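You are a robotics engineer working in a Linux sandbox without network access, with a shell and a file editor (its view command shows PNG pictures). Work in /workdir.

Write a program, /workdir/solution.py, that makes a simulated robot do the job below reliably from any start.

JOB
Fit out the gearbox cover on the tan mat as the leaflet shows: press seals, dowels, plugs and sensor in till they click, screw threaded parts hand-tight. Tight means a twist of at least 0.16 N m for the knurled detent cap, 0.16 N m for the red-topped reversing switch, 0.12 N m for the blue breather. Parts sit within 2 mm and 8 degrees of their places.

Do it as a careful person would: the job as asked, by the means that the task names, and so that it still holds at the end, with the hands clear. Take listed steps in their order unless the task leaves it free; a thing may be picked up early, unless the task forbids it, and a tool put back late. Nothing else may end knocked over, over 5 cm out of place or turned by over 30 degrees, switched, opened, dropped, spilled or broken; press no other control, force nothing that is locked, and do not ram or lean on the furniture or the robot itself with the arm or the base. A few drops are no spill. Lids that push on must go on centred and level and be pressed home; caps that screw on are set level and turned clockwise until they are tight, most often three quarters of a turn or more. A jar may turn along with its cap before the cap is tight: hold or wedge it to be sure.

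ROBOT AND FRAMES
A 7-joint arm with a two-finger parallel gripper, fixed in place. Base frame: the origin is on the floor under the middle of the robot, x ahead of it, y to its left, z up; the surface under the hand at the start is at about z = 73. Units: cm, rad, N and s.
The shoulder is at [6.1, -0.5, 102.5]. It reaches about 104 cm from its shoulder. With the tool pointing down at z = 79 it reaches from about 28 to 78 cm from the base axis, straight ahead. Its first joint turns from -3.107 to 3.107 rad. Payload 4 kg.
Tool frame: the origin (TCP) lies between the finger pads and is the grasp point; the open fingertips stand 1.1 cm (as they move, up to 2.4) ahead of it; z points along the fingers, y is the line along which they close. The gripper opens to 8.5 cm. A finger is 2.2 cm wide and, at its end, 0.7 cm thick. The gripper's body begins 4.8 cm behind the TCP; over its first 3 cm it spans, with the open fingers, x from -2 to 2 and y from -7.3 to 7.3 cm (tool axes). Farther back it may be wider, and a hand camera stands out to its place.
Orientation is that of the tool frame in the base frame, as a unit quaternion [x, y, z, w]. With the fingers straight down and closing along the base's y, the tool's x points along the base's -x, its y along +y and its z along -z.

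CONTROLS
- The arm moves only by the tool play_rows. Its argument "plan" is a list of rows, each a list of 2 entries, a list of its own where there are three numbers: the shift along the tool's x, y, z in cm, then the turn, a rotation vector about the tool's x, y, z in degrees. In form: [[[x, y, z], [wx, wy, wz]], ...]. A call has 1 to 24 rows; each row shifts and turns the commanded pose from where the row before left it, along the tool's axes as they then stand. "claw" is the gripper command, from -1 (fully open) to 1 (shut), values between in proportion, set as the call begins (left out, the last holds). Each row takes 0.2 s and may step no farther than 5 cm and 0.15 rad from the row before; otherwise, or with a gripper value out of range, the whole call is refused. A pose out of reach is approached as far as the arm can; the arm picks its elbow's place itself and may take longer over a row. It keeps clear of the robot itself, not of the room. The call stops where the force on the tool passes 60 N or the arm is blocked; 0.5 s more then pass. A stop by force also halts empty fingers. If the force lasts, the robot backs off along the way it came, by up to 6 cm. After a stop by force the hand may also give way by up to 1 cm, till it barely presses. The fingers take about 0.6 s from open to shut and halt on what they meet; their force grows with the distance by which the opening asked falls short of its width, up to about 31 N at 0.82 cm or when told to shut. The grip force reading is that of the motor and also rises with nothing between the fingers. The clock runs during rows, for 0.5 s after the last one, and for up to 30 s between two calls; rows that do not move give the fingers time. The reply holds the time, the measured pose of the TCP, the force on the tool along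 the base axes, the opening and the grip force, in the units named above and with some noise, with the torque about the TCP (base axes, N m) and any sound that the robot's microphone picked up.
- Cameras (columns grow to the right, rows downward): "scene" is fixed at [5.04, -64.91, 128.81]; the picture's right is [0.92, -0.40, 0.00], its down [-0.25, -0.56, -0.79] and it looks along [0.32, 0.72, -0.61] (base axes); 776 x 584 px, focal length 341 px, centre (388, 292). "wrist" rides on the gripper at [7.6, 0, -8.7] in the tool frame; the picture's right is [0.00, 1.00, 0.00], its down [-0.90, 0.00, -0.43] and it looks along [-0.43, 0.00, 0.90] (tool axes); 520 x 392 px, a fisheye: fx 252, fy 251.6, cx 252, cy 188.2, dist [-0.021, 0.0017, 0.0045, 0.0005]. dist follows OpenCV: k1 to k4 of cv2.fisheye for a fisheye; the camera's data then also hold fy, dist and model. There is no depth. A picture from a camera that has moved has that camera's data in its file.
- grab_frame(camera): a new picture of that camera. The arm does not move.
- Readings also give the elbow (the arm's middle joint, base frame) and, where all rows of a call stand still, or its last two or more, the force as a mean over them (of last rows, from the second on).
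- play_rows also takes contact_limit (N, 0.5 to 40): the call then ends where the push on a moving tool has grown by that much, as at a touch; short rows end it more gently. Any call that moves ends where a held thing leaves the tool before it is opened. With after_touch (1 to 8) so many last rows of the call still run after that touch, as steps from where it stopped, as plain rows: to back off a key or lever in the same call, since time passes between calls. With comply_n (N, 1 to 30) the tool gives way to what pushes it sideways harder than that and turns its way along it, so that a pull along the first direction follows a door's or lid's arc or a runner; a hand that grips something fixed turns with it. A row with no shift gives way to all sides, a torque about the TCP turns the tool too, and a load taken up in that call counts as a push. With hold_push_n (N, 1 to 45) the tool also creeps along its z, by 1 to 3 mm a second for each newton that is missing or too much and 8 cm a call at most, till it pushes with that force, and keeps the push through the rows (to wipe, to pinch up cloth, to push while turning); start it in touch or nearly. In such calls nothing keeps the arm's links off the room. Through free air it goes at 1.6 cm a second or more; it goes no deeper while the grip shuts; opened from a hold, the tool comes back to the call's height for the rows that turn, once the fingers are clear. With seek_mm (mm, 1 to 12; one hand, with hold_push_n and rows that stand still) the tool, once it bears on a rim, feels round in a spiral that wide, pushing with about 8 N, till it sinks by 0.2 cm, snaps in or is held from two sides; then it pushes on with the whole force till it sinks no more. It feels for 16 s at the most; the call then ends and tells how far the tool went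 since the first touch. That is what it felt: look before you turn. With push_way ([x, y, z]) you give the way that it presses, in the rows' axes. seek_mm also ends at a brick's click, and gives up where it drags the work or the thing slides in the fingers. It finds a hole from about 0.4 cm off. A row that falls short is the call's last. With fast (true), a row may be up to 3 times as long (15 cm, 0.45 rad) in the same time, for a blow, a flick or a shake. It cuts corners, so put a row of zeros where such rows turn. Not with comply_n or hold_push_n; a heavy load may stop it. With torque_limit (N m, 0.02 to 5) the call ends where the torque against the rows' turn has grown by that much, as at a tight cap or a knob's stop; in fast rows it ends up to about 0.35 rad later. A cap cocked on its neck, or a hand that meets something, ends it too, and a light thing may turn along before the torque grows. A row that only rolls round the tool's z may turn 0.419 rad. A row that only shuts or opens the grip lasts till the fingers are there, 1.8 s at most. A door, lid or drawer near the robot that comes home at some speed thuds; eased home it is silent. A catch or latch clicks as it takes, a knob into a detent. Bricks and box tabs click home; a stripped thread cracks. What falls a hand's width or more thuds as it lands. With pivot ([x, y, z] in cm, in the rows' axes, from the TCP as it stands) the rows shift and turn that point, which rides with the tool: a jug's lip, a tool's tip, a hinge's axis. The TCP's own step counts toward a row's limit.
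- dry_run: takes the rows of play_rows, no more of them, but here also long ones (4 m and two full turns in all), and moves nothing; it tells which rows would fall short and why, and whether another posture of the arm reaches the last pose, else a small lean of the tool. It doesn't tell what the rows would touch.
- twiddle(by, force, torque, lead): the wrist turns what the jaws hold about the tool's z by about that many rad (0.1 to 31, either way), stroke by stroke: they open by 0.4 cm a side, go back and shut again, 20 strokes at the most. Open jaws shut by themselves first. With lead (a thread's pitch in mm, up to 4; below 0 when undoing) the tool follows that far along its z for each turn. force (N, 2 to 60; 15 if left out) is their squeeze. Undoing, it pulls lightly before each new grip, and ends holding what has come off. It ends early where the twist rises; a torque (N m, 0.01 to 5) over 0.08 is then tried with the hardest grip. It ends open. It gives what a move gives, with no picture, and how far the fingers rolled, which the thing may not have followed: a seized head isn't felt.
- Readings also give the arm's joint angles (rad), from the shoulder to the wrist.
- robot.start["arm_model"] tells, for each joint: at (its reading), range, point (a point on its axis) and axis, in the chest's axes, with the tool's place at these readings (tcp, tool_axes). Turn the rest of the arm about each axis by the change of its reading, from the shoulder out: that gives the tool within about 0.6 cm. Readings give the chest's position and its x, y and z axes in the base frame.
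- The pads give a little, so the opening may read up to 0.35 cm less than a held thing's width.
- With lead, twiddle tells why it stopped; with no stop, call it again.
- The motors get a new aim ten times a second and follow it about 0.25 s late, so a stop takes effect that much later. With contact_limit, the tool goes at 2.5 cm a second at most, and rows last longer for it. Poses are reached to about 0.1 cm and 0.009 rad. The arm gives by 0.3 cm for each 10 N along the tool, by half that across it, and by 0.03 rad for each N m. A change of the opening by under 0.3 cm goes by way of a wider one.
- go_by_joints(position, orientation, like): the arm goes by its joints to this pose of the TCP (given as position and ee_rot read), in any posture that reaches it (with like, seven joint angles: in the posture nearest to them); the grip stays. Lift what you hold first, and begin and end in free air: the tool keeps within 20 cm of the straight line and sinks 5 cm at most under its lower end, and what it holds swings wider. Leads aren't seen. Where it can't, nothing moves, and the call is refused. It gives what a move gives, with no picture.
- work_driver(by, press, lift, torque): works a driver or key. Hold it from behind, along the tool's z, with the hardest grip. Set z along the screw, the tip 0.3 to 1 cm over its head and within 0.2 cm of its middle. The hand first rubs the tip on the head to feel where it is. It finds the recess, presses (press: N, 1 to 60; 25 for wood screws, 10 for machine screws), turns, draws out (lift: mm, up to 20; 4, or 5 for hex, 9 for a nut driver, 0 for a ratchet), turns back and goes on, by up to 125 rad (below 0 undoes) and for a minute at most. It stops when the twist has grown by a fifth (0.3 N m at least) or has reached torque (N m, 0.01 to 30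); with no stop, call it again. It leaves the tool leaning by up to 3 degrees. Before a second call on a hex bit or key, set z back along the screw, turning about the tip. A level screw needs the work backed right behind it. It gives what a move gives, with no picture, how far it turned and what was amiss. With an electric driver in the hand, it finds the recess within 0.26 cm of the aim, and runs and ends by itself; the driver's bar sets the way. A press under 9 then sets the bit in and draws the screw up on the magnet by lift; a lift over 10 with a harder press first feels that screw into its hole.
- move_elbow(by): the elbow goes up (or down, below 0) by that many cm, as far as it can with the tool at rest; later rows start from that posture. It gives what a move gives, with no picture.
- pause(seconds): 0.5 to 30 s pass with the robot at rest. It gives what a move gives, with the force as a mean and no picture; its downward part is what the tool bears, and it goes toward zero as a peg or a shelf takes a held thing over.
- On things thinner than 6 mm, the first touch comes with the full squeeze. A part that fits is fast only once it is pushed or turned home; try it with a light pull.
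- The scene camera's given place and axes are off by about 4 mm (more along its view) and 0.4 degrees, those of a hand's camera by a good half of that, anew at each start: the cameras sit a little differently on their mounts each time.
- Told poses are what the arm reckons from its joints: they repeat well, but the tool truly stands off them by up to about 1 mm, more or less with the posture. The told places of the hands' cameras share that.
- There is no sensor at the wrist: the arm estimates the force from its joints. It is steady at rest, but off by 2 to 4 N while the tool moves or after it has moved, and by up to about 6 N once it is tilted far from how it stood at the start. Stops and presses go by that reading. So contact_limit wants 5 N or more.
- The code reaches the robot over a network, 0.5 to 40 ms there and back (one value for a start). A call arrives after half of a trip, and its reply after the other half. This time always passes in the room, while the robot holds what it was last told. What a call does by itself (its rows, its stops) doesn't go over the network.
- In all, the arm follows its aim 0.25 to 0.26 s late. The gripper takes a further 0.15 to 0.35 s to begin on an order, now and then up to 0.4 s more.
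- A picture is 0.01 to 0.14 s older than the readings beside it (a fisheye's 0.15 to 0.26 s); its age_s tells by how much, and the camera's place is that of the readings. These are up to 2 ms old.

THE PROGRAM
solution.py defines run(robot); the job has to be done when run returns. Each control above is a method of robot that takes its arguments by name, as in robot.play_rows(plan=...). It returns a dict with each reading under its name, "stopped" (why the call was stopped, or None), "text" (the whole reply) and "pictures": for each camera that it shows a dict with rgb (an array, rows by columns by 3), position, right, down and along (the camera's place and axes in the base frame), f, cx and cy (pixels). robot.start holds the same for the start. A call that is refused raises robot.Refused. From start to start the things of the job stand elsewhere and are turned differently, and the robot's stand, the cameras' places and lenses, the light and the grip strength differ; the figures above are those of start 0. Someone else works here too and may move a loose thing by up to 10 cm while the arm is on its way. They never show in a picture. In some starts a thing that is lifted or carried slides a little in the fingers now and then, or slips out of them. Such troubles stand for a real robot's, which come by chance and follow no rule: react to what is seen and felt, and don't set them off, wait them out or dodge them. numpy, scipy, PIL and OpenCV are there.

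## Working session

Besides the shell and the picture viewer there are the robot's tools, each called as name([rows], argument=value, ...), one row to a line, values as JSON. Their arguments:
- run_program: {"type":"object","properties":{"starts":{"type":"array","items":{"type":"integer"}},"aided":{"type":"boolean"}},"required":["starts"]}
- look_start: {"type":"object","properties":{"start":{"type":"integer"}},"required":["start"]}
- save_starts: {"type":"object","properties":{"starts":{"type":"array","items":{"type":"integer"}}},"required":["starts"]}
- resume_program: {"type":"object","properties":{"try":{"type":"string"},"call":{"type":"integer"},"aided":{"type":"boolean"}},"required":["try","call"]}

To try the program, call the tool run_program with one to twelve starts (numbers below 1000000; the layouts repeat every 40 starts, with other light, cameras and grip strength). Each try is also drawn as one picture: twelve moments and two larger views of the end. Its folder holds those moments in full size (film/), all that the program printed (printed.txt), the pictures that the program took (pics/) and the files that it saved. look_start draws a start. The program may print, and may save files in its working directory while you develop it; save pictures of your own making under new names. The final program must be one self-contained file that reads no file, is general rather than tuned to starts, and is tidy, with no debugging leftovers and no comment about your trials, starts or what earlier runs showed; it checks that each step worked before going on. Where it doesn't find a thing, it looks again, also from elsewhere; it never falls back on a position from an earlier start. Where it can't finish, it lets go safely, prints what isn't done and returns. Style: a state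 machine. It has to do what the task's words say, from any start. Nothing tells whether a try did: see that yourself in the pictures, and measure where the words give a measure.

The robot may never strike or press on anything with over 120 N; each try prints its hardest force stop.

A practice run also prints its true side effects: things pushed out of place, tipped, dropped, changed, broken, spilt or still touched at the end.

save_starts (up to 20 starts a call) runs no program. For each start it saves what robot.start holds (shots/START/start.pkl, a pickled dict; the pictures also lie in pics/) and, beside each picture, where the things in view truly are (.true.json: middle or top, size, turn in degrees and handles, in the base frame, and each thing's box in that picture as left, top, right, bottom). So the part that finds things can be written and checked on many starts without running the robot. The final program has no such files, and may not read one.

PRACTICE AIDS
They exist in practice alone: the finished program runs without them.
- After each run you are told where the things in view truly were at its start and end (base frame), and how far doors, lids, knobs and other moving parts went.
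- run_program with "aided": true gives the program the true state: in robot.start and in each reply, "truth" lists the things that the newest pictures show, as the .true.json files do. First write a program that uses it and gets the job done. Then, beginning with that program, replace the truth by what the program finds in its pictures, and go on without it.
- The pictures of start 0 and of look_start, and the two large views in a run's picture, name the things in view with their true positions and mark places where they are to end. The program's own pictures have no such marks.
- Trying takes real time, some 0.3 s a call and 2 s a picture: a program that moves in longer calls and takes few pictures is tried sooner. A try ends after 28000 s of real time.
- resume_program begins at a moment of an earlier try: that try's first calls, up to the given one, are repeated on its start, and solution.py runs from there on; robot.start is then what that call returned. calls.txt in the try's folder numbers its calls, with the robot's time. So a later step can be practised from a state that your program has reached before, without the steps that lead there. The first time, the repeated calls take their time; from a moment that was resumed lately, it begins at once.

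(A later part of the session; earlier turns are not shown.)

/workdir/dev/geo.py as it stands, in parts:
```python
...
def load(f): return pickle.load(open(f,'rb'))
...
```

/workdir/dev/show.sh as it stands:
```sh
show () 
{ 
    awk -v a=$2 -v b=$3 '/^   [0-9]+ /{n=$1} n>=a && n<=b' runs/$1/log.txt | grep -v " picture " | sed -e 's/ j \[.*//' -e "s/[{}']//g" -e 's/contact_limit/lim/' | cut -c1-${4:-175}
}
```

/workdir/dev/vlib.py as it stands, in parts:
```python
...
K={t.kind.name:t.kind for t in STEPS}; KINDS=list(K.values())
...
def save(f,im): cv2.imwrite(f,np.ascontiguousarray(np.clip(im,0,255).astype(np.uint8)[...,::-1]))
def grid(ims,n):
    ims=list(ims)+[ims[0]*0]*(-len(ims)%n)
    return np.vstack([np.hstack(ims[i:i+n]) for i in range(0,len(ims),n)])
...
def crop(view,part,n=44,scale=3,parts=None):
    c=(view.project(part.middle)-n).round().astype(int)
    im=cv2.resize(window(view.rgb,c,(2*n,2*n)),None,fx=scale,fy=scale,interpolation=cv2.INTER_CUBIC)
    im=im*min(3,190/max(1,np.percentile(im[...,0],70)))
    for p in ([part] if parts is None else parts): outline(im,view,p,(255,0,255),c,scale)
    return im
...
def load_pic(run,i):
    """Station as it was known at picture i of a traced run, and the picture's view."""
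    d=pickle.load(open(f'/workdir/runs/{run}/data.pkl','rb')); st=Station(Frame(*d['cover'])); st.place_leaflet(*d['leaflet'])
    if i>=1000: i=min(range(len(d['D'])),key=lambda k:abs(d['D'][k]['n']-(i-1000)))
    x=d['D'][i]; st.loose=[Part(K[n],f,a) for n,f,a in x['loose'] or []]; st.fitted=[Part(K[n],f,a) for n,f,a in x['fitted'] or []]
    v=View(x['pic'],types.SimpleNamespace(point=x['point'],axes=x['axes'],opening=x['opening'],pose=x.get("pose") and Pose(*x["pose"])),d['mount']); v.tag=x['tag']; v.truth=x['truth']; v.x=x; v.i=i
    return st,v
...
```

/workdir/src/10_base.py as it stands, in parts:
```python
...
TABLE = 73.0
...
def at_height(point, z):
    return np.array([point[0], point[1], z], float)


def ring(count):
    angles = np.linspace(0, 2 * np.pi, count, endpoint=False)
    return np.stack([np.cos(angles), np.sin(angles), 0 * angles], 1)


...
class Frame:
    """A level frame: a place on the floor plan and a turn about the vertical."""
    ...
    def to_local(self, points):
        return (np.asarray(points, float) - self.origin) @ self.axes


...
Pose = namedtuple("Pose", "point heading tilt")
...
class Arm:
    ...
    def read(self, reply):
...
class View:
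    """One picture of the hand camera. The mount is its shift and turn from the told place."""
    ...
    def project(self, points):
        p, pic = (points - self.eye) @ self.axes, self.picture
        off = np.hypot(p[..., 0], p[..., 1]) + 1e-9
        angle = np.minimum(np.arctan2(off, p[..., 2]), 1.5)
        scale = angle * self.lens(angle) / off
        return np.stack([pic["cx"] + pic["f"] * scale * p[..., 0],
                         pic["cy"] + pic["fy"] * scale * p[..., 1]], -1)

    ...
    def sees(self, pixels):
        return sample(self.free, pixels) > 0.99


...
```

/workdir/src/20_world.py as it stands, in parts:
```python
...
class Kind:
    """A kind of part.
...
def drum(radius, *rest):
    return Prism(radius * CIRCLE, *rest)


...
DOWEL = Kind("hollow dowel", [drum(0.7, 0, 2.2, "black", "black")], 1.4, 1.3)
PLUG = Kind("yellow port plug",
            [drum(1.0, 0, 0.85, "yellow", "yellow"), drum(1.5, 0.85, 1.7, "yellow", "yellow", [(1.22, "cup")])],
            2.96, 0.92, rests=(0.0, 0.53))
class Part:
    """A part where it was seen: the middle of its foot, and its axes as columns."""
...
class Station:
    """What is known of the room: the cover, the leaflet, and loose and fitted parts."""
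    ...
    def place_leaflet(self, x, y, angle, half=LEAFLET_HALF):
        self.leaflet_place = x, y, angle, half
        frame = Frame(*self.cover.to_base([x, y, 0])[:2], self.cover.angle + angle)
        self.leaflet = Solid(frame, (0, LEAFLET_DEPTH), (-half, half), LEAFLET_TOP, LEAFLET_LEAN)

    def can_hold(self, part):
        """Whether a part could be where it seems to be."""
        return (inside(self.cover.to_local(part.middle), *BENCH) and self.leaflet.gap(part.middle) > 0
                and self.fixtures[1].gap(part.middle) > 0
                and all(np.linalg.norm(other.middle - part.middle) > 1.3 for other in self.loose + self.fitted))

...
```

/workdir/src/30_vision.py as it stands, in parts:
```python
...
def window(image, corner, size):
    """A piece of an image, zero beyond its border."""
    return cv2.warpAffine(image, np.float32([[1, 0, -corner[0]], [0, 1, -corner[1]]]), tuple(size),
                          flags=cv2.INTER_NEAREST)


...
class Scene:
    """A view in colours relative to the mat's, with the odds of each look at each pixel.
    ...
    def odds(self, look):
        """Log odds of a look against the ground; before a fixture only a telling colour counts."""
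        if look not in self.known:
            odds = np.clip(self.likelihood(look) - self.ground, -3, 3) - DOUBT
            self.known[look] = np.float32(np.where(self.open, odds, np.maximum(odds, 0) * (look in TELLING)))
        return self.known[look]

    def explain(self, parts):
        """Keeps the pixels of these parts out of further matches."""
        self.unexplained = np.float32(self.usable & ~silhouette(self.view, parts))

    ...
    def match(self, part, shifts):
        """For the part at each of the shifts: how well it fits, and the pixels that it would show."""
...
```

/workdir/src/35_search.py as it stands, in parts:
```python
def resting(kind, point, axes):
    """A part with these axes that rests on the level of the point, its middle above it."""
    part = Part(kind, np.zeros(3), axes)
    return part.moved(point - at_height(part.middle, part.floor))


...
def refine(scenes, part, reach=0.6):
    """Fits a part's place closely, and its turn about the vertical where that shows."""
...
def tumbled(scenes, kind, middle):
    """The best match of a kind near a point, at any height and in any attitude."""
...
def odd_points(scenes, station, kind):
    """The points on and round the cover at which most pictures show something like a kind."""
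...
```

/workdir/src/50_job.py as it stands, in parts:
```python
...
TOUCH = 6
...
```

View /tmp/a.png

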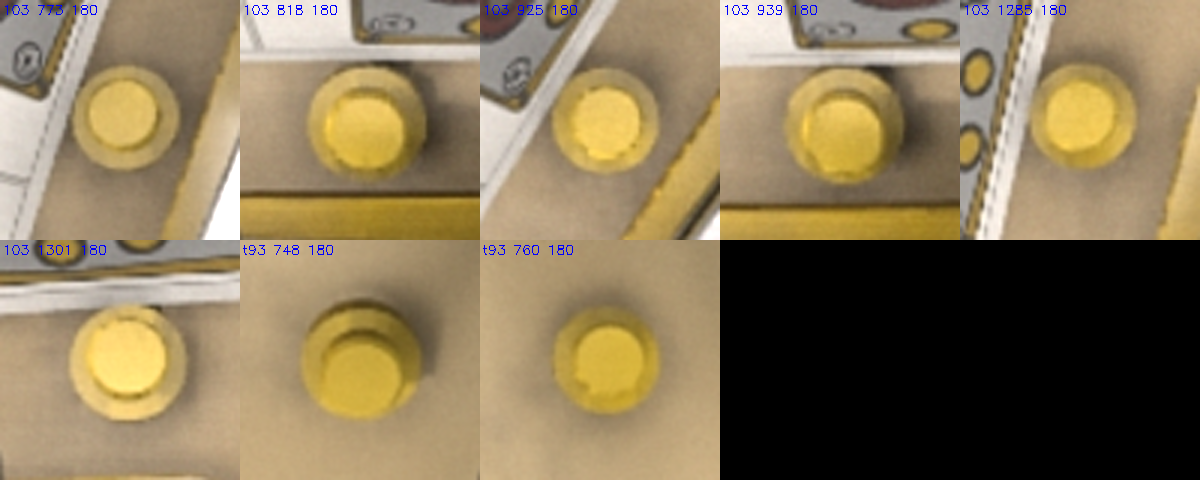

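```bash
cd /workdir && export OMP_NUM_THREADS=1 && cat > dev/mkset.py <<'E'
"""Caches the scenes in which a part of known attitude shows closely: dev/set_NAME.pkl"""
exec(open('/workdir/dev/vlib.py').read())
out=[]
for run in sorted(glob.glob('/workdir/runs/01[78]_*')):
    d=pickle.load(open(run+'/data.pkl','rb')); seen={}
    for i,x in enumerate(d['D']):
        if x['tag'] not in('inspect','approach','search'): continue
        for t in x['truth'] or []:
            if t['name'] in K and t['centre'][2]<75.5 and (t['tilt']>5 or ('018' in run and x['step'][0]==t['name'])):
                c=np.array(t['centre']); key=(t['name'],tuple((c/3).round()),t['tilt']//10,x['tag'])
                if np.linalg.norm(c-x['pic']['position'])>23.5 or seen.get(key,0)>=(2 if x['tag']=='inspect' else 1): continue
                v=View(x['pic'],types.SimpleNamespace(point=x['point'],axes=x['axes'],opening=x['opening'],pose=None),d['mount'])
                if not v.sees(v.project(c+ring(8))).all(): continue
                seen[key]=seen.get(key,0)+1
                out.append(dict(run=run.split('/')[-1],x={k:x[k] for k in x if k!='truth'},t=t,cover=d['cover'],mount=d['mount'],leaflet=d['leaflet']))
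pickle.dump(out,open('/tmp/set.pkl','wb'))
import collections
print(sorted(collections.Counter((o['t']['name'][-12:],o['t']['tilt']//15*15) for o in out).items()))
E
python dev/mkset.py
cat >> dev/vlib.py <<'E'
def unpack(o):
    x=o['x']; st=Station(Frame(*o['cover'])); st.place_leaflet(*o['leaflet']); c=np.array(o['t']['centre'])
    st.loose=[p for p in (Part(K[n],f,a) for n,f,a in x['loose'] or []) if np.linalg.norm(p.middle-c)>1.5]; st.fitted=[Part(K[n],f,a) for n,f,a in x['fitted'] or []]
    v=View(x['pic'],types.SimpleNamespace(point=x['point'],axes=x['axes'],opening=x['opening'],pose=None),o['mount'])
    s=Scene(v,st); s.explain(st.loose); return st,s,c
E
cat > /tmp/b.py <<'E'
exec(open('/workdir/dev/vlib.py').read())
k=[k for k in KINDS if sys.argv[1] in k.name][0]; n0=0
for o in pickle.load(open('/tmp/set.pkl','rb')):
    t=o['t']
    if t['name']!=k.name or 3<t['tilt']<177: continue
    if t['tilt']<4:
        n0+=1
        if n0%int(sys.argv[2]): continue
    st,s,c=unpack(o); r=[]
    for ax in (np.eye(3),np.diag([1.,-1,-1])):
        EDGE_WEIGHT=20; p=refine([s],resting(k,at_height(c,TABLE),ax)); EDGE_WEIGHT=0; col=s.match(p,np.zeros((1,3)))[0][0]
        r+=[col,p.score-col,p.shown]
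    print(o['run'][4:],o['x']['n'],o['x']['tag'][:4],t['tilt'],np.round(r).astype(int),'edge ratio %.2f total %.2f'%(r[4]/r[1],(r[3]+r[4])/(r[0]+r[1])))
E
python /tmp/b.py plug 3
```

```text
[(('all oil seal', 0), 7), (('all oil seal', 45), 4), (('all oil seal', 60), 3), (('all oil seal', 90), 12), (('ball bearing', 0), 33), (('d detent cap', 0), 13), (('d detent cap', 15), 2), (('d detent cap', 180), 4), (('etent spring', 0), 19), (('etent spring', 90), 18), (('etent spring', 180), 4), (('hollow dowel', 0), 21), (('hollow dowel', 90), 15), (('hollow dowel', 180), 3), (('lue breather', 0), 26), (('lue breather', 60), 23), (('lue breather', 90), 8), (('lue breather', 120), 4), (('ow port plug', 0), 41), (('ow port plug', 15), 4), (('ow port plug', 45), 8), (('ow port plug', 180), 8), (('rge oil seal', 0), 13), (('rge oil seal', 180), 8), (('rsing switch', 0), 19), (('rsing switch', 90), 16), (('rsing switch', 105), 11), (('speed sensor', 0), 20), (('speed sensor', 90), 60), (('speed sensor', 135), 1), (('tent plunger', 0), 14), (('tent plunger', 90), 3)]
start100 1020 appr 0 [1718  655 1387  895  449 1269] edge ratio 0.68 total 0.57
start100 1071 appr 0 [1777  560 1312 1453  336 1221] edge ratio 0.60 total 0.77
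start100 1093 appr 0 [2495  635 1375 1720  431 1253] edge ratio 0.68 total 0.69
start101 744 appr 0 [2559  651 1391 2014  440 1258] edge ratio 0.68 total 0.76
start103 756 appr 0 [1710  573 1112 1227  400 1040] edge ratio 0.70 total 0.71
start103 773 sear 180 [567 279 940 549 324 903] edge ratio 1.16 total 1.03
start103 818 appr 180 [1385  302 1216  873  406 1143] edge ratio 1.34 total 0.76
start103 1030 sear 180 [1400  272  801 1067  273  777] edge ratio 1.00 total 0.80
start103 1104 appr 180 [106 242 942 182 294 952] edge ratio 1.22 total 1.37
start103 1142 sear 180 [1226  262  731  989  252  707] edge ratio 0.97 total 0.83
start103 1160 appr 180 [606 217 851 548 277 826] edge ratio 1.27 total 1.00
start104 690 appr 0 [2517  659 1448 2216  481 1322] edge ratio 0.73 total 0.85
start105 784 appr 0 [1763  585 1205 1040  337 1141] edge ratio 0.58 total 0.59
start105 815 appr 0 [2490  632 1339 2102  452 1223] edge ratio 0.72 total 0.82
start105 869 appr 0 [1320  558 1495 1631  464 1361] edge ratio 0.83 total 1.12
start106 771 appr 0 [2630  631 1357 2096  446 1241] edge ratio 0.71 total 0.78
start106 827 appr 0 [2661  647 1396 1992  470 1279] edge ratio 0.73 total 0.74
start93 696 appr 0 [2311  644 1359 1964  453 1239] edge ratio 0.70 total 0.82
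start93 748 appr 180 [2569  457 1398 2281  524 1269] edge ratio 1.15 total 0.93
start93 760 sear 180 [1869  484 1069 1439  438  989] edge ratio 0.90 total 0.80
start98 1009 appr 0 [2680  615 1391 2191  424 1261] edge ratio 0.69 total 0.79
```

```bash
cd /workdir && export OMP_NUM_THREADS=1 && cat > /tmp/c.py <<'E'
exec(open('/workdir/dev/vlib.py').read())
S=[unpack(o)+(o['t']['tilt'],) for o in pickle.load(open('/tmp/set.pkl','rb')) if o['t']['name']==PLUG.name and o['t']['tilt']>177]
for st,s,c,t in S: s.odds=lambda look,z=np.zeros(s.view.grey.shape,np.float32): z
def sc(r,z,R,h):
    k=Kind('p',[drum(r,0,z,'yellow','yellow'),drum(R,z,h,'yellow','yellow',[(1.22,'cup')])])
    return sum(refine([s],resting(k,at_height(c,TABLE),np.diag([1.,-1,-1])),0.4).score for st,s,c,t in S)
for r in (0.85,0.9,0.95,1.0,1.05): print(r,[round(sc(r,z,1.5,1.7)) for z in (0.7,0.85,1.0,1.15,1.3)])
E
python /tmp/c.py; python /tmp/b.py "large oil" 4; python /tmp/b.py "cap" 3; python dev/gallery.py "oil seal" 40 180; cp /tmp/a.png /tmp/a1.png;  python dev/gallery.py "small oil" 40 180; python -c "
import cv2,numpy as np
a,b=cv2.imread('/tmp/a1.png'),cv2.imread('/tmp/a.png'); cv2.imwrite('/tmp/a.png',np.vstack([a[:480],b[:480]]))"
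```

```text
0.85 [2521, 2536, 2521, 2482, 2454]
0.9 [2600, 2607, 2591, 2570, 2547]
0.95 [2691, 2696, 2674, 2655, 2624]
1.0 [2766, 2758, 2727, 2695, 2643]
1.05 [2788, 2765, 2725, 2682, 2625]
start100 162 appr 0 [7615  970 4876 7615  996 4876] edge ratio 1.03 total 1.00
start101 99 sear 180 [5480  751 3495 5487 1089 3495] edge ratio 1.45 total 1.06
start101 114 insp 180 [5613  796 3655 5615 1163 3655] edge ratio 1.46 total 1.06
start101 116 insp 180 [5159  798 3563 5150 1129 3552] edge ratio 1.42 total 1.05
start101 120 appr 180 [4034  776 4519 4034 1176 4519] edge ratio 1.52 total 1.08
start101 137 insp 180 [3413  510 2614 3405  795 2623] edge ratio 1.56 total 1.07
start101 141 insp 180 [4029  623 2981 4029  916 2981] edge ratio 1.47 total 1.06
start101 248 sear 180 [4813  684 3382 4813 1042 3382] edge ratio 1.52 total 1.06
start101 577 appr 180 [3228  560 2994 3242  859 2972] edge ratio 1.53 total 1.08
start104 108 appr 0 [8238 1003 5144 8238 1036 5144] edge ratio 1.03 total 1.00
start93 178 appr 0 [7621  961 4876 7621  984 4876] edge ratio 1.02 total 1.00
start53 259 insp 180 [1981  258 1117 1981  408 1117] edge ratio 1.58 total 1.07
start53 261 insp 180 [ 900  290 1186  900  488 1186] edge ratio 1.68 total 1.17
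start53 265 appr 180 [1366  272 1463 1366  443 1463] edge ratio 1.63 total 1.10
start53 315 appr 180 [1828  339 1673 1828  525 1673] edge ratio 1.55 total 1.09
start104 302 appr 0 [3677  408 1933 3677  405 1933] edge ratio 0.99 total 1.00
start105 257 appr 0 [3379  359 1781 3379  369 1781] edge ratio 1.03 total 1.00
start106 310 appr 0 [3520  416 1871 3520  424 1871] edge ratio 1.02 total 1.00
start98 467 appr 0 [3451  403 2012 3451  446 2012] edge ratio 1.11 total 1.01
```

View /tmp/a.png

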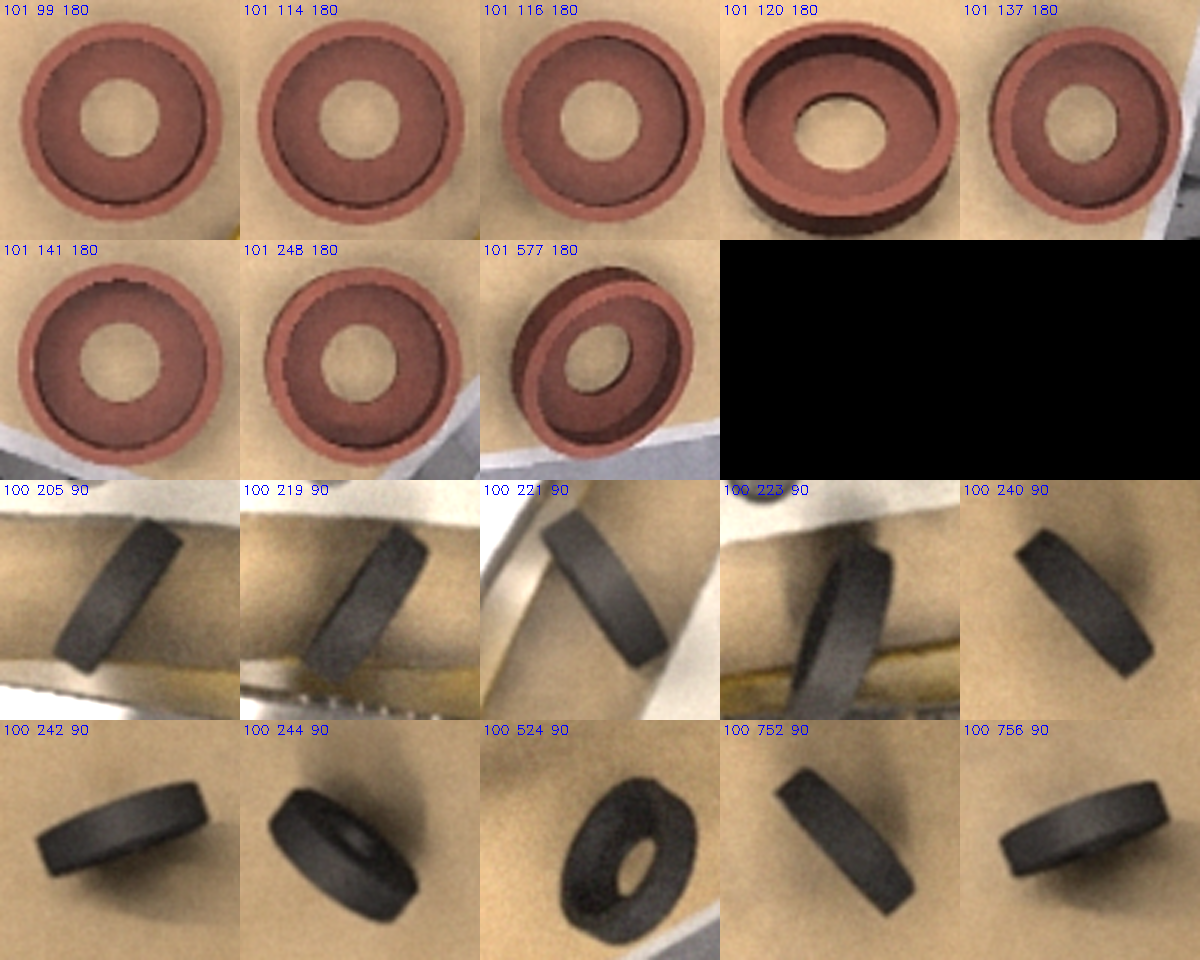

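```bash
cd /workdir && cat >> dev/show.sh <<'E'
brief () { awk -v a=$2 -v b=$3 '/^   [0-9]+ /{n=$1} n>=a && n<=b {print n":"$0}' runs/$1/log.txt | grep -E "^[0-9]+:(  (part|missing|TRUE|DROP|TRUTH (set_down|lost))|drag|GAVE|.*claw': 1.0|.*TOUCH)" | sed -e 's/ j \[.*//' -e "s/[{}']//g" -e 's/contact_limit/lim/' -e 's/from bore.*in hand/hand/' -e 's/missing \[\] //' | cut -c1-${4:-170}; }
E
. dev/show.sh; brief 018_start101 88 150; show 018_start101 138 150; echo; brief 018_start100 197 245
```

```text
88:  TRUTH set_down [68.5, 45.5, 76.5] yaw -130.0 tilt 0 z [75.9, 77.1] hand off [-0.12 -0.04  0.07]
88:  DROP flip at [46.2 41.6 77. ] local [-11.   26.6  77. ] tilt 77
93:  TRUTH lost [45.3, 40.9, 73.6] yaw 168.0 tilt 180 z [73.0, 74.2] hand off [-6.02 -0.06 -1.76]
112:  odd [(large oil se, [45.3, 40.9, 73.6], [0.0, 0.0, -1.0], 14340, 8090)]
112:  TRUE [([45.3, 40.9, 73.6], 180)]
116:  odd [(large oil se, [45.3, 40.9, 73.6], [0.0, 0.0, -1.0], 13062, 7207)]
116:  TRUE [([45.3, 40.9, 73.6], 180)]
120:  part [45.2  40.86 74.2 ] axis [ 0.  0. -1.] q 1.15 grip cost 8.20 w 5.7 open 7.2 tilt 60
128:  TRUTH set_down [45.3, 41.0, 76.5] yaw 168.0 tilt 180 z [75.9, 77.1] hand off [0.11 0.02 0.14]
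132:   132 t268 7 lim: 5 p[44.33, -14.19, 77.13] f[0, -4, 2] w4.72 g1.7 stopped in row 7: TOUCH
141:  odd [(large oil se, [38.2, -14.7, 73.6], [0.0, 0.0, -1.0], 11677, 6908)]
141:  TRUE [([38.3, -14.7, 73.6], 180)]
   138 t277 7  p[46.45, 11.53, 104.0] f[1, -2, 0] w8.53 g0.0 
   139 t282 go_by_joints  p[46.3, 11.78, 103.97] f[0, -1, 0] w8.53 g0.1 
   140 t285 10 claw: -1.0 p[35.48, -16.03, 84.77] f[1, -2, -1] w8.53 g0.0 
  missing [] odd [(large oil se, [38.2, -14.7, 73.6], [0.0, 0.0, -1.0], 11677, 6908)]
approach large oil seal/large sw 49 tilt 12
  TRUE [([38.3, -14.7, 73.6], 180)]
   142 t291 8  p[46.41, 11.73, 103.83] f[1, -3, 0] w8.53 g0.0 
   143 t293 go_by_joints  p[46.26, 11.7, 103.93] f[2, -4, 0] w8.53 g0.1 
   144 t299 17 claw: -0.69 p[39.51, -2.87, 85.26] f[2, -3, -1] w7.21 g0.1 
   145 t301 7  p[46.19, 11.75, 104.07] f[0, -1, -1] w7.21 g0.1 
   146 t306 go_by_joints  p[46.3, 11.69, 103.97] f[1, -2, 0] w7.21 g0.0 
approach large oil seal/large sw -0 tilt 0
   147 t314 17 claw: -0.69 p[39.44, -3.02, 85.41] f[4, -1, -1] w7.21 g0.0 
   148 t316 7  p[46.21, 11.63, 104.11] f[2, -2, -1] w7.21 g0.0 
   149 t321 go_by_joints  p[46.28, 11.76, 103.96] f[-1, -2, 0] w7.21 g0.0 
approach large oil seal/large sw -0 tilt -0
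   150 t328 17 claw: -0.69 p[39.58, -2.78, 85.54] f[3, -4, -1] w7.21 g0.0 

197:  DROP cover at [62.9 14.7 81.5] local [ -2.5 -14.2  81.5] tilt 14
201:  TRUTH lost [66.2, 14.3, 75.2] yaw 104.0 tilt 90 z [72.1, 78.4] hand off [1.18 0.55 6.7 ]
217:  odd [(detent plung, [83.9, 15.0, 73.6], [-0.81, 0.57, -0.12], 217, 157), (small oil se, [66.2, 14.5, 75.2], [0.97, 0.26, -0.02], 8870, 4556)]
217:  TRUE [([66.2, 14.3, 75.2], 90)]
221:  odd [(detent plung, [83.9, 15.0, 73.6], [-0.81, 0.57, -0.12], 217, 157), (small oil se, [66.2, 14.4, 75.2], [0.97, 0.26, 0.0], 3287, 1514)]
221:  TRUE [([66.2, 14.3, 75.2], 90)]
223:  part [65.9  14.4  75.25] axis [0.99 0.12 0.  ] q 1.66 grip cost 9.06 w 1.1 open 3.4 tilt 0
230:   230 t403 3 claw: 1.0 p[66.37, 14.47, 77.08] f[0, 1, 1] w1.08 g19.7 
232:  TRUTH set_down [66.5, 14.3, 78.3] yaw 119.0 tilt 91 z [75.2, 81.4] hand off [ 0.18  0.02 -0.02]
242:  missing [small oil seal] odd [(detent plung, [83.9, 15.0, 73.6], [-0.81, 0.57, -0.12], 217, 157)]
```

```bash
cd /workdir && . dev/show.sh; brief 018_start93 325 440; echo;  brief 018_start98 627 740
```

```text
325:  DROP cover at [72.5 27.4 83. ] local [ 3.5 -1.8 83. ] tilt 6
329:  TRUTH lost [73.7, 30.6, 77.6] yaw 77.0 tilt 95 z [76.1, 79.1] hand off [ 1.25 -2.8   5.7 ]
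345:  odd [(red-topped r, [73.6, 30.5, 77.5], [0.98, -0.21, 0.0], 3696, 5185)]
345:  TRUE [([73.7, 30.6, 77.6], 95)]
348:  part [72.02 30.84 77.5 ] axis [ 0.98 -0.21  0.  ] q 0.71 grip cost 9.18 w 2.68 open 4.6 tilt 50
352:   352 t707 3 claw: 1.0 p[72.8, 30.9, 79.36] f[-1, -1, 1] w3.24 g43.8 
354:  TRUTH set_down [73.7, 30.6, 80.5] yaw 77.0 tilt 94 z [79.0, 82.0] hand off [ 0.04 -0.08 -0.01]
369:  odd [(red-topped r, [60.9, 10.6, 74.4], [0.8, 0.6, 0.0], 2421, 2040)]
369:  TRUE [([60.9, 10.6, 74.4], 109)]
371:  part [59.52  9.51 74.35] axis [0.8 0.6 0. ] q 0.90 grip cost 2.81 w 2.68 open 4.2 tilt -25
375:   375 t761 3 claw: 1.0 p[62.19, 11.41, 77.61] f[2, 3, 16] w0.0 g33.3 
392:  odd [(red-topped r, [60.8, 10.3, 74.4], [0.78, 0.63, 0.0], 4079, 4131)]
392:  TRUE [([60.8, 10.4, 74.4], 109)]
396:  odd [(red-topped r, [60.8, 10.4, 74.4], [0.78, 0.63, 0.0], 2938, 2314)]
396:  TRUE [([60.8, 10.4, 74.4], 109)]
398:  part [59.49  9.32 74.35] axis [0.78 0.63 0.  ] q 0.85 grip cost 2.83 w 2.68 open 4.2 tilt -25
403:   403 t829 3 claw: 1.0 p[62.0, 11.31, 77.44] f[0, 2, 12] w0.0 g33.7 
420:  odd [(red-topped r, [60.2, 9.7, 74.4], [0.78, 0.63, 0.0], 4149, 3985)]
420:  TRUE [([60.3, 9.9, 74.3], 90)]
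424:  odd [(red-topped r, [60.2, 9.7, 74.4], [0.78, 0.63, 0.0], 2863, 2322)]
424:  TRUE [([60.3, 9.9, 74.3], 90)]
426:  part [58.88  8.61 74.35] axis [0.75 0.66 0.  ] q 0.36 grip cost 2.85 w 2.68 open 4.2 tilt -25
431:   431 t896 3 claw: 1.0 p[60.9, 10.44, 76.6] f[-1, 0, 1] w0.0 g34.2 stopped in row 3: the held thing left the tool; the commanded pose is now the measured one

627:  TRUTH set_down [76.5, 2.5, 77.7] yaw -133.0 tilt 0 z [76.0, 79.3] hand off [-0.33  0.06  0.19]
627:  DROP flip at [30.9 34.9 76. ] local [-15.7  27.8  76. ] tilt 77
632:  TRUTH lost [32.7, 36.7, 74.3] yaw 142.0 tilt 90 z [73.0, 75.7] hand off [-3.35 -0.02 -0.32]
662:  odd [(small oil se, [70.8, 13.4, 75.0], [-0.33, 0.66, -0.67], 9170, 4387), (red-topped r, [32.7, 37.0, 74.4], [-0.6, -0.8, 0.0], 1009, 1192)]
662:  TRUE [([32.7, 36.7, 74.3], 90)]
666:  odd [(small oil se, [70.8, 13.4, 75.0], [-0.33, 0.66, -0.67], 9170, 4387), (red-topped r, [32.7, 36.8, 74.4], [-0.6, -0.8, 0.0], 2485, 2354)]
666:  TRUE [([32.7, 36.7, 74.3], 90)]
671:  part [33.75 38.12 74.35] axis [-0.63 -0.78  0.  ] q 0.01 grip cost 4.30 w 2.68 open 4.9 tilt -25
675:   675 t1472 3 claw: 1.0 p[31.89, 36.17, 77.05] f[-1, 0, 10] w2.2 g33.8 
677:  TRUTH lost [34.3, 37.0, 74.3] yaw 87.0 tilt 90 z [73.0, 75.7] hand off [-0.99 -0.41  1.39]
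707:  odd [(small oil se, [70.8, 13.4, 75.0], [-0.33, 0.66, -0.67], 9170, 4387), (red-topped r, [34.4, 37.1, 74.4], [-1.0, 0.03, 0.0], 1286, 1250)]
707:  TRUE [([34.3, 37.0, 74.3], 90)]
711:  odd [(small oil se, [70.8, 13.4, 75.0], [-0.33, 0.66, -0.67], 9170, 4387), (red-topped r, [34.4, 37.0, 74.4], [-1.0, 0.07, 0.0], 2746, 2299)]
711:  TRUE [([34.3, 37.0, 74.3], 90)]
720:  part [36.47 37.38 74.35] axis [-0.99 -0.1   0.  ] q 0.35 grip cost 3.42 w 2.68 open 4.2 tilt -30
724:   724 t1591 3 claw: 1.0 p[33.52, 37.13, 77.02] f[0, -1, 8] w2.27 g33.6 
726:  TRUTH lost [35.8, 38.1, 74.3] yaw 124.0 tilt 90 z [73.0, 75.7] hand off [-0.63  0.83  1.13]
```

```bash
cd /workdir && export OMP_NUM_THREADS=1 && . dev/show.sh; show 018_start93 370 377 150; show 018_start98 670 677 150; python dev/gallery.py switch 80 120
```

```text
   370 t756 9 claw: 0.02 p[63.88, 12.85, 81.97] f[-1, 0, 1] w4.25 g0.0 
pick red-topped reversing switch/switch sw 24 tilt -25
  part [59.52  9.51 74.35] axis [0.8 0.6 0. ] q 0.90 grip cost 2.81 w 2.68 open 4.2 tilt -25
   372 t757 1 claw: 0.02 p[63.02, 12.19, 80.21] f[-1, 0, 0] w4.25 g0.0 
   373 t758 1  p[62.52, 11.76, 78.54] f[-1, 1, 2] w4.25 g0.0 
   374 t759 5 lim: 10 p[61.69, 11.17, 76.49] f[-1, 0, 1] w4.25 g0.0 
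   375 t761 3 claw: 1.0 p[62.19, 11.41, 77.61] f[2, 3, 16] w0.0 g33.3 
   376 t763 3 claw: 0.02 p[62.21, 11.41, 77.63] f[-1, -1, 1] w4.21 g0.2 
   377 t764 2  p[62.39, 11.63, 78.25] f[-2, 0, 1] w4.21 g0.2 
   670 t1466 5 claw: -0.16 p[29.26, 34.3, 81.67] f[1, 0, 1] w5.0 g0.1 
pick red-topped reversing switch/switch sw 157 tilt -30
  part [33.75 38.12 74.35] axis [-0.63 -0.78  0.  ] q 0.01 grip cost 4.30 w 2.68 open 4.9 tilt -25
   672 t1468 1 claw: -0.16 p[30.39, 35.19, 80.07] f[1, 0, 1] w5.0 g0.0 
   673 t1468 1  p[31.13, 35.71, 78.56] f[1, 0, 2] w5.0 g0.0 
   674 t1470 5 lim: 10 p[31.86, 36.08, 76.52] f[0, 0, 1] w5.0 g0.0 
   675 t1472 3 claw: 1.0 p[31.89, 36.17, 77.05] f[-1, 0, 10] w2.2 g33.8 
   676 t1473 4  p[31.91, 36.04, 77.85] f[0, 0, 1] w0.0 g27.2 stopped in row 4: the held thing left the tool; the commanded pose is now the measured on
lost red-topped reversing switch/switch sw 156 tilt -25
  TRUTH lost [34.3, 37.0, 74.3] yaw 87.0 tilt 90 z [73.0, 75.7] from bore [-31.6   22.28] in hand off [-0.99 -0.41  1.39]
```

View /tmp/a.png

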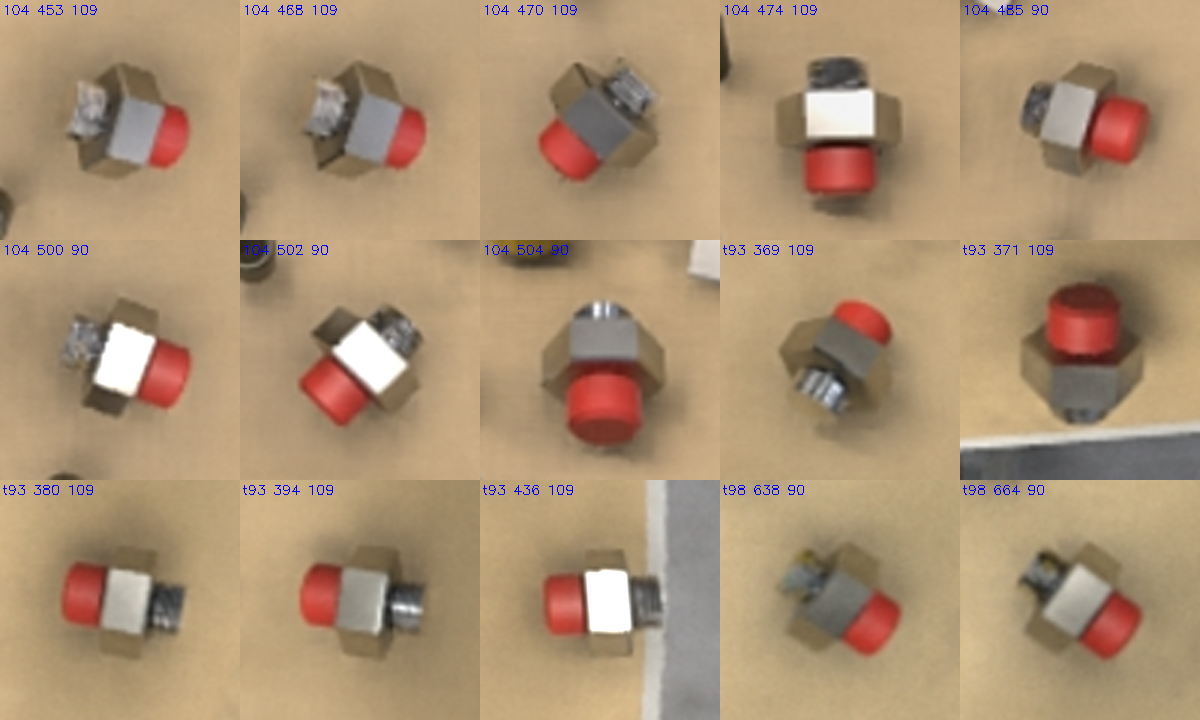

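```bash
cd /workdir && export OMP_NUM_THREADS=1 && cat >> dev/vlib.py <<'E'
def search_at(run,n):
    """The station, kind, true place and scenes (2 round + 5 compared) of the first search after call n."""
    d=pickle.load(open(f'/workdir/runs/{run}/data.pkl','rb')); D=d['D']
    i=next(i for i,x in enumerate(D) if x['n']>n and x['tag']=='search')
    mk=lambda x: View(x['pic'],types.SimpleNamespace(point=x['point'],axes=x['axes'],opening=x['opening'],pose=Pose(*x['pose'])),d['mount'])
    x=D[i]; st=Station(Frame(*d['cover'])); st.place_leaflet(*d['leaflet'])
    st.loose=[Part(K[m],f,a) for m,f,a in x['loose']]; st.fitted=[Part(K[m],f,a) for m,f,a in x['fitted']]
    bare=[mk(y) for y in D if y['tag']=='survey'][:5]; k=K[x['step'][0]]
    sc=[Scene(mk(y),st) for y in D[i:i+2]]+[Scene(mk(y),st,b) for y,b in zip(D[i+2:i+7],bare)]
    T=[t for y in D[i:i+7] for t in y['truth'] if t['name']==k.name and all(np.linalg.norm(p.middle-t['centre'])>1.2 for p in st.loose+st.fitted if p.kind is k)]
    return st,k,(T[0] if T else None),sc
E
cat > /tmp/a.py <<'E'
exec(open('/workdir/dev/vlib.py').read())
ims=[]
for run,n in (('018_start93',105),('018_start93',235),('018_start98',1069),('018_start101',206)):
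    st,k,t,sc=search_at(run,n); c=np.array(t['centre'])
    for s in sc: s.explain(st.loose)
    print(k.name,t['centre'],t['tilt'],'odd',[p.round(1) for p in odd_points(sc,st,k)])
    f=tumbled(sc,k,c); print('  fit',f.middle.round(1),f.axes[:,2].round(2),round(f.score),round(f.shown),st.can_hold(f))
    for s in (sc[0],sc[2],sc[4],sc[5],sc[6]): ims.append(crop(s.view,f,48,2))
    s=sc[4]; cc=(s.view.project(f.middle)-48).round().astype(int)
    o=np.max([s.odds(l) for l in k.looks-{'hole'}],0)*s.unexplained
    ims.append(cv2.resize(window(np.dstack([np.clip(o,0,2)*127,s.open*60,np.clip(-o,0,4)*60]).astype(np.float32),cc,(96,96)),None,fx=2,fy=2))
save('/tmp/a.png',grid(ims,6))
E
python /tmp/a.py
```

```text
small ball bearing [57.6, 30.5, 77.6] 27 odd [array([57.6, 30.1, 75.2]), array([54.8, 31.5, 73.7]), array([53.1, 26.3, 73.7])]
  fit [57.6 30.4 77.3] [ 0.27 -0.09  0.96] 2628 4505 True
green detent spring [69.0, 24.9, 76.9] 90 odd [array([69.4, 25.2, 76.6])]
  fit [68.9 24.8 77.1] [ 0.92  0.4  -0.04] -2593 2781 True
yellow port plug [55.5, 32.7, 78.2] 0 odd []
  fit [55.6 31.3 77. ] [-0.03 -0.55 -0.84] 47 5 True
detent plunger [62.3, 1.9, 79.2] 0 odd [array([62.3,  1.9, 80. ]), array([64.3, -0.6, 74.7])]
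  fit [62.2  2.  79.5] [0.   0.05 1.  ] 246 1327 True
```

View /tmp/a.png

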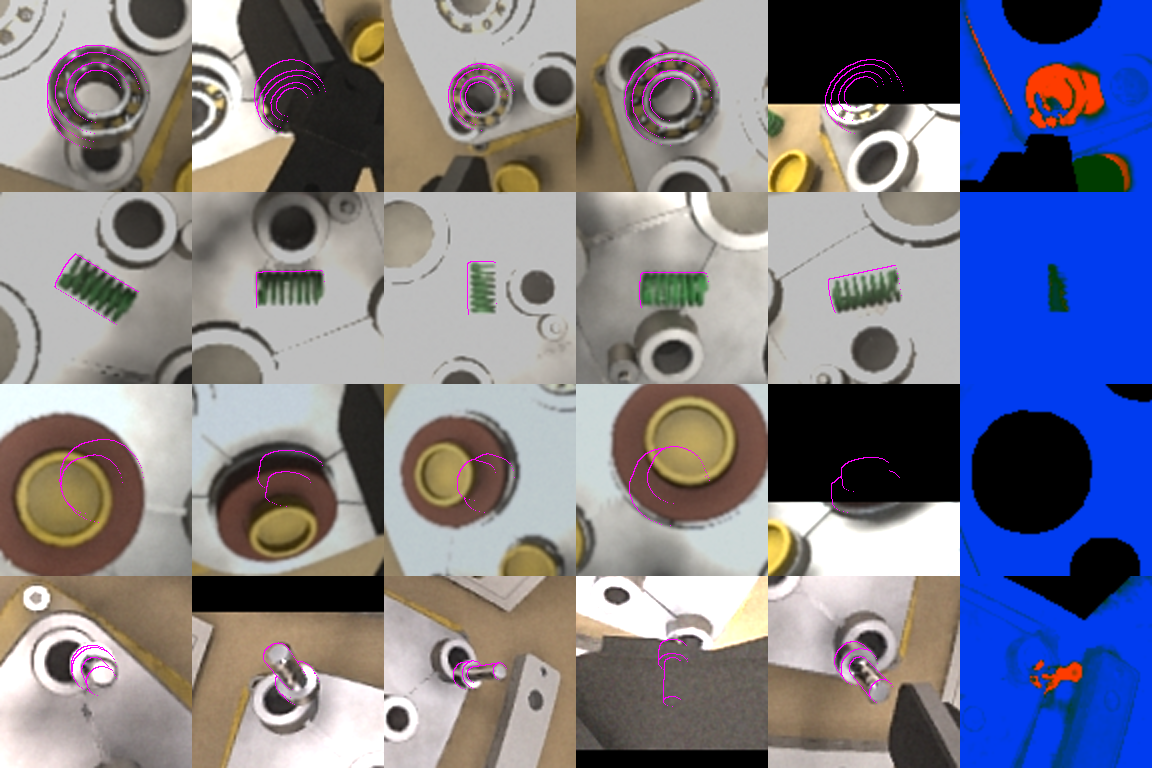

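```bash
cd /workdir && export OMP_NUM_THREADS=1 && . dev/show.sh; show 018_start103 603 612 130; show 018_start98 150 165 130; cat > /tmp/a.py <<'E'
exec(open('/workdir/dev/vlib.py').read())
ims=[]
for run,n,name in (('018_start103',598,'dowel'),('018_start98',149,'small oil'),('018_start98',250,'small oil'),('018_start93',546,'dowel')):
    st,v=load_pic(run,1000+n); 
    if run.endswith('93'): st,v=load_pic(run,1000+n+6)
    t=min((t for t in v.truth if name in t['name']),key=lambda t:-t['tilt']); print(v.x['n'],t['centre'],t['tilt'],st.cover.to_local(t['centre']).round(1),st.leaflet_place,np.degrees(st.cover.angle))
    ims.append(crop(v,Part(DOWEL,t['centre']),100,1+1,parts=[]))
save('/tmp/a.png',grid(ims,4)[:, :])
E
python /tmp/a.py
```

```text
   603 t1296 11 lim: 6 p[66.51, 20.81, 76.9] f[-3, -1, -1] w0.0 g16.4 stopped in row 11: TOUCH
   604 t1301 24 lim: 15 p[59.71, 14.21, 76.76] f[-2, -2, 0] w0.0 g17.0 
   605 t1303 4 lim: 15 p[58.56, 13.09, 76.69] f[-3, -2, -1] w0.0 g16.8 
   606 t1304 3  p[58.62, 13.09, 78.78] f[-1, -2, -1] w0.0 g17.0 
search hollow dowel/dowel 2 sw 125 tilt 8
   607 t1309 24 claw: -1.0 p[56.03, 17.85, 84.4] f[-1, -2, 0] w8.51 g0.0 
   608 t1310 4 claw: -1.0 p[55.88, 18.25, 84.86] f[-1, -1, -1] w8.51 g0.0 
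   610 t1315 18 claw: -1.0 p[55.37, 6.38, 84.93] f[-1, -1, -1] w8.51 g0.1 
   612 t1320 20 claw: -1.0 p[55.74, 32.5, 85.86] f[0, -2, -1] w8.51 g0.1 
   150 t258 18 claw: -1.0 p[68.56, 8.36, 84.94] f[0, 0, 1] w8.53 g0.1 
  missing [] odd [(small oil se, [71.8, 15.0, 75.3], [-0.71, 0.65, 0.28], 2666, 1329)]
approach small oil seal/small sw 61 tilt 12
  TRUE [([71.9, 15.0, 75.3], 67)]
drag small oil seal/small sw 61 tilt 12
   152 t265 8 claw: 1.0 p[72.06, 15.1, 85.63] f[0, 1, 2] w0.0 g27.3 
   153 t268 11 lim: 8 p[72.5, 15.24, 80.5] f[0, 0, 1] w0.0 g27.4 
   154 t270 10 lim: 6 p[72.52, 15.11, 79.62] f[1, 0, 2] w0.0 g27.4 
   155 t275 24 lim: 15 p[65.94, 8.4, 79.49] f[0, -1, 0] w0.0 g27.1 
   156 t277 4 lim: 15 p[64.84, 7.4, 79.46] f[0, 0, 1] w0.0 g27.0 
   157 t278 3  p[64.8, 7.31, 81.46] f[1, 0, 0] w0.0 g27.3 
search small oil seal/small sw 5 tilt 8
   158 t281 11 claw: -1.0 p[62.57, 12.94, 84.91] f[0, 0, 1] w8.53 g0.1 
   160 t285 18 claw: -1.0 p[60.88, 0.92, 84.87] f[-1, 0, 1] w8.53 g0.1 
   162 t290 21 claw: -1.0 p[63.89, 25.94, 85.91] f[1, 1, 1] w8.53 g0.1 
   164 t292 6 claw: -1.0 p[52.91, 35.32, 85.98] f[0, 1, 1] w8.53 g0.1 
598 [66.9, 20.4, 73.7] 90 [ -0.4 -17.8  73.7] (np.float64(12.621621621621621), np.float64(-1.855670103092784), np.float64(0.0), 21.0) 45.00051979569593
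149 [71.9, 15.0, 75.3] 67 [ -0.8 -15.2  75.3] (np.float64(11.162162162162161), np.float64(-1.855670103092784), np.float64(0.03490658503988659), 21.0) 44.950015270600986
249 [70.8, 13.3, 75.0] 48 [ -2.7 -15.7  75. ] (np.float64(11.162162162162161), np.float64(-1.855670103092784), np.float64(0.03490658503988659), 21.0) 44.950015270600986
552 [63.1, 37.0, 76.9] 90 [ 3.6 11.6 76.9] (np.float64(12.378378378378379), np.float64(-0.12371134020618513), np.float64(0.03490658503988659), 21.0) 44.9322592586293
```

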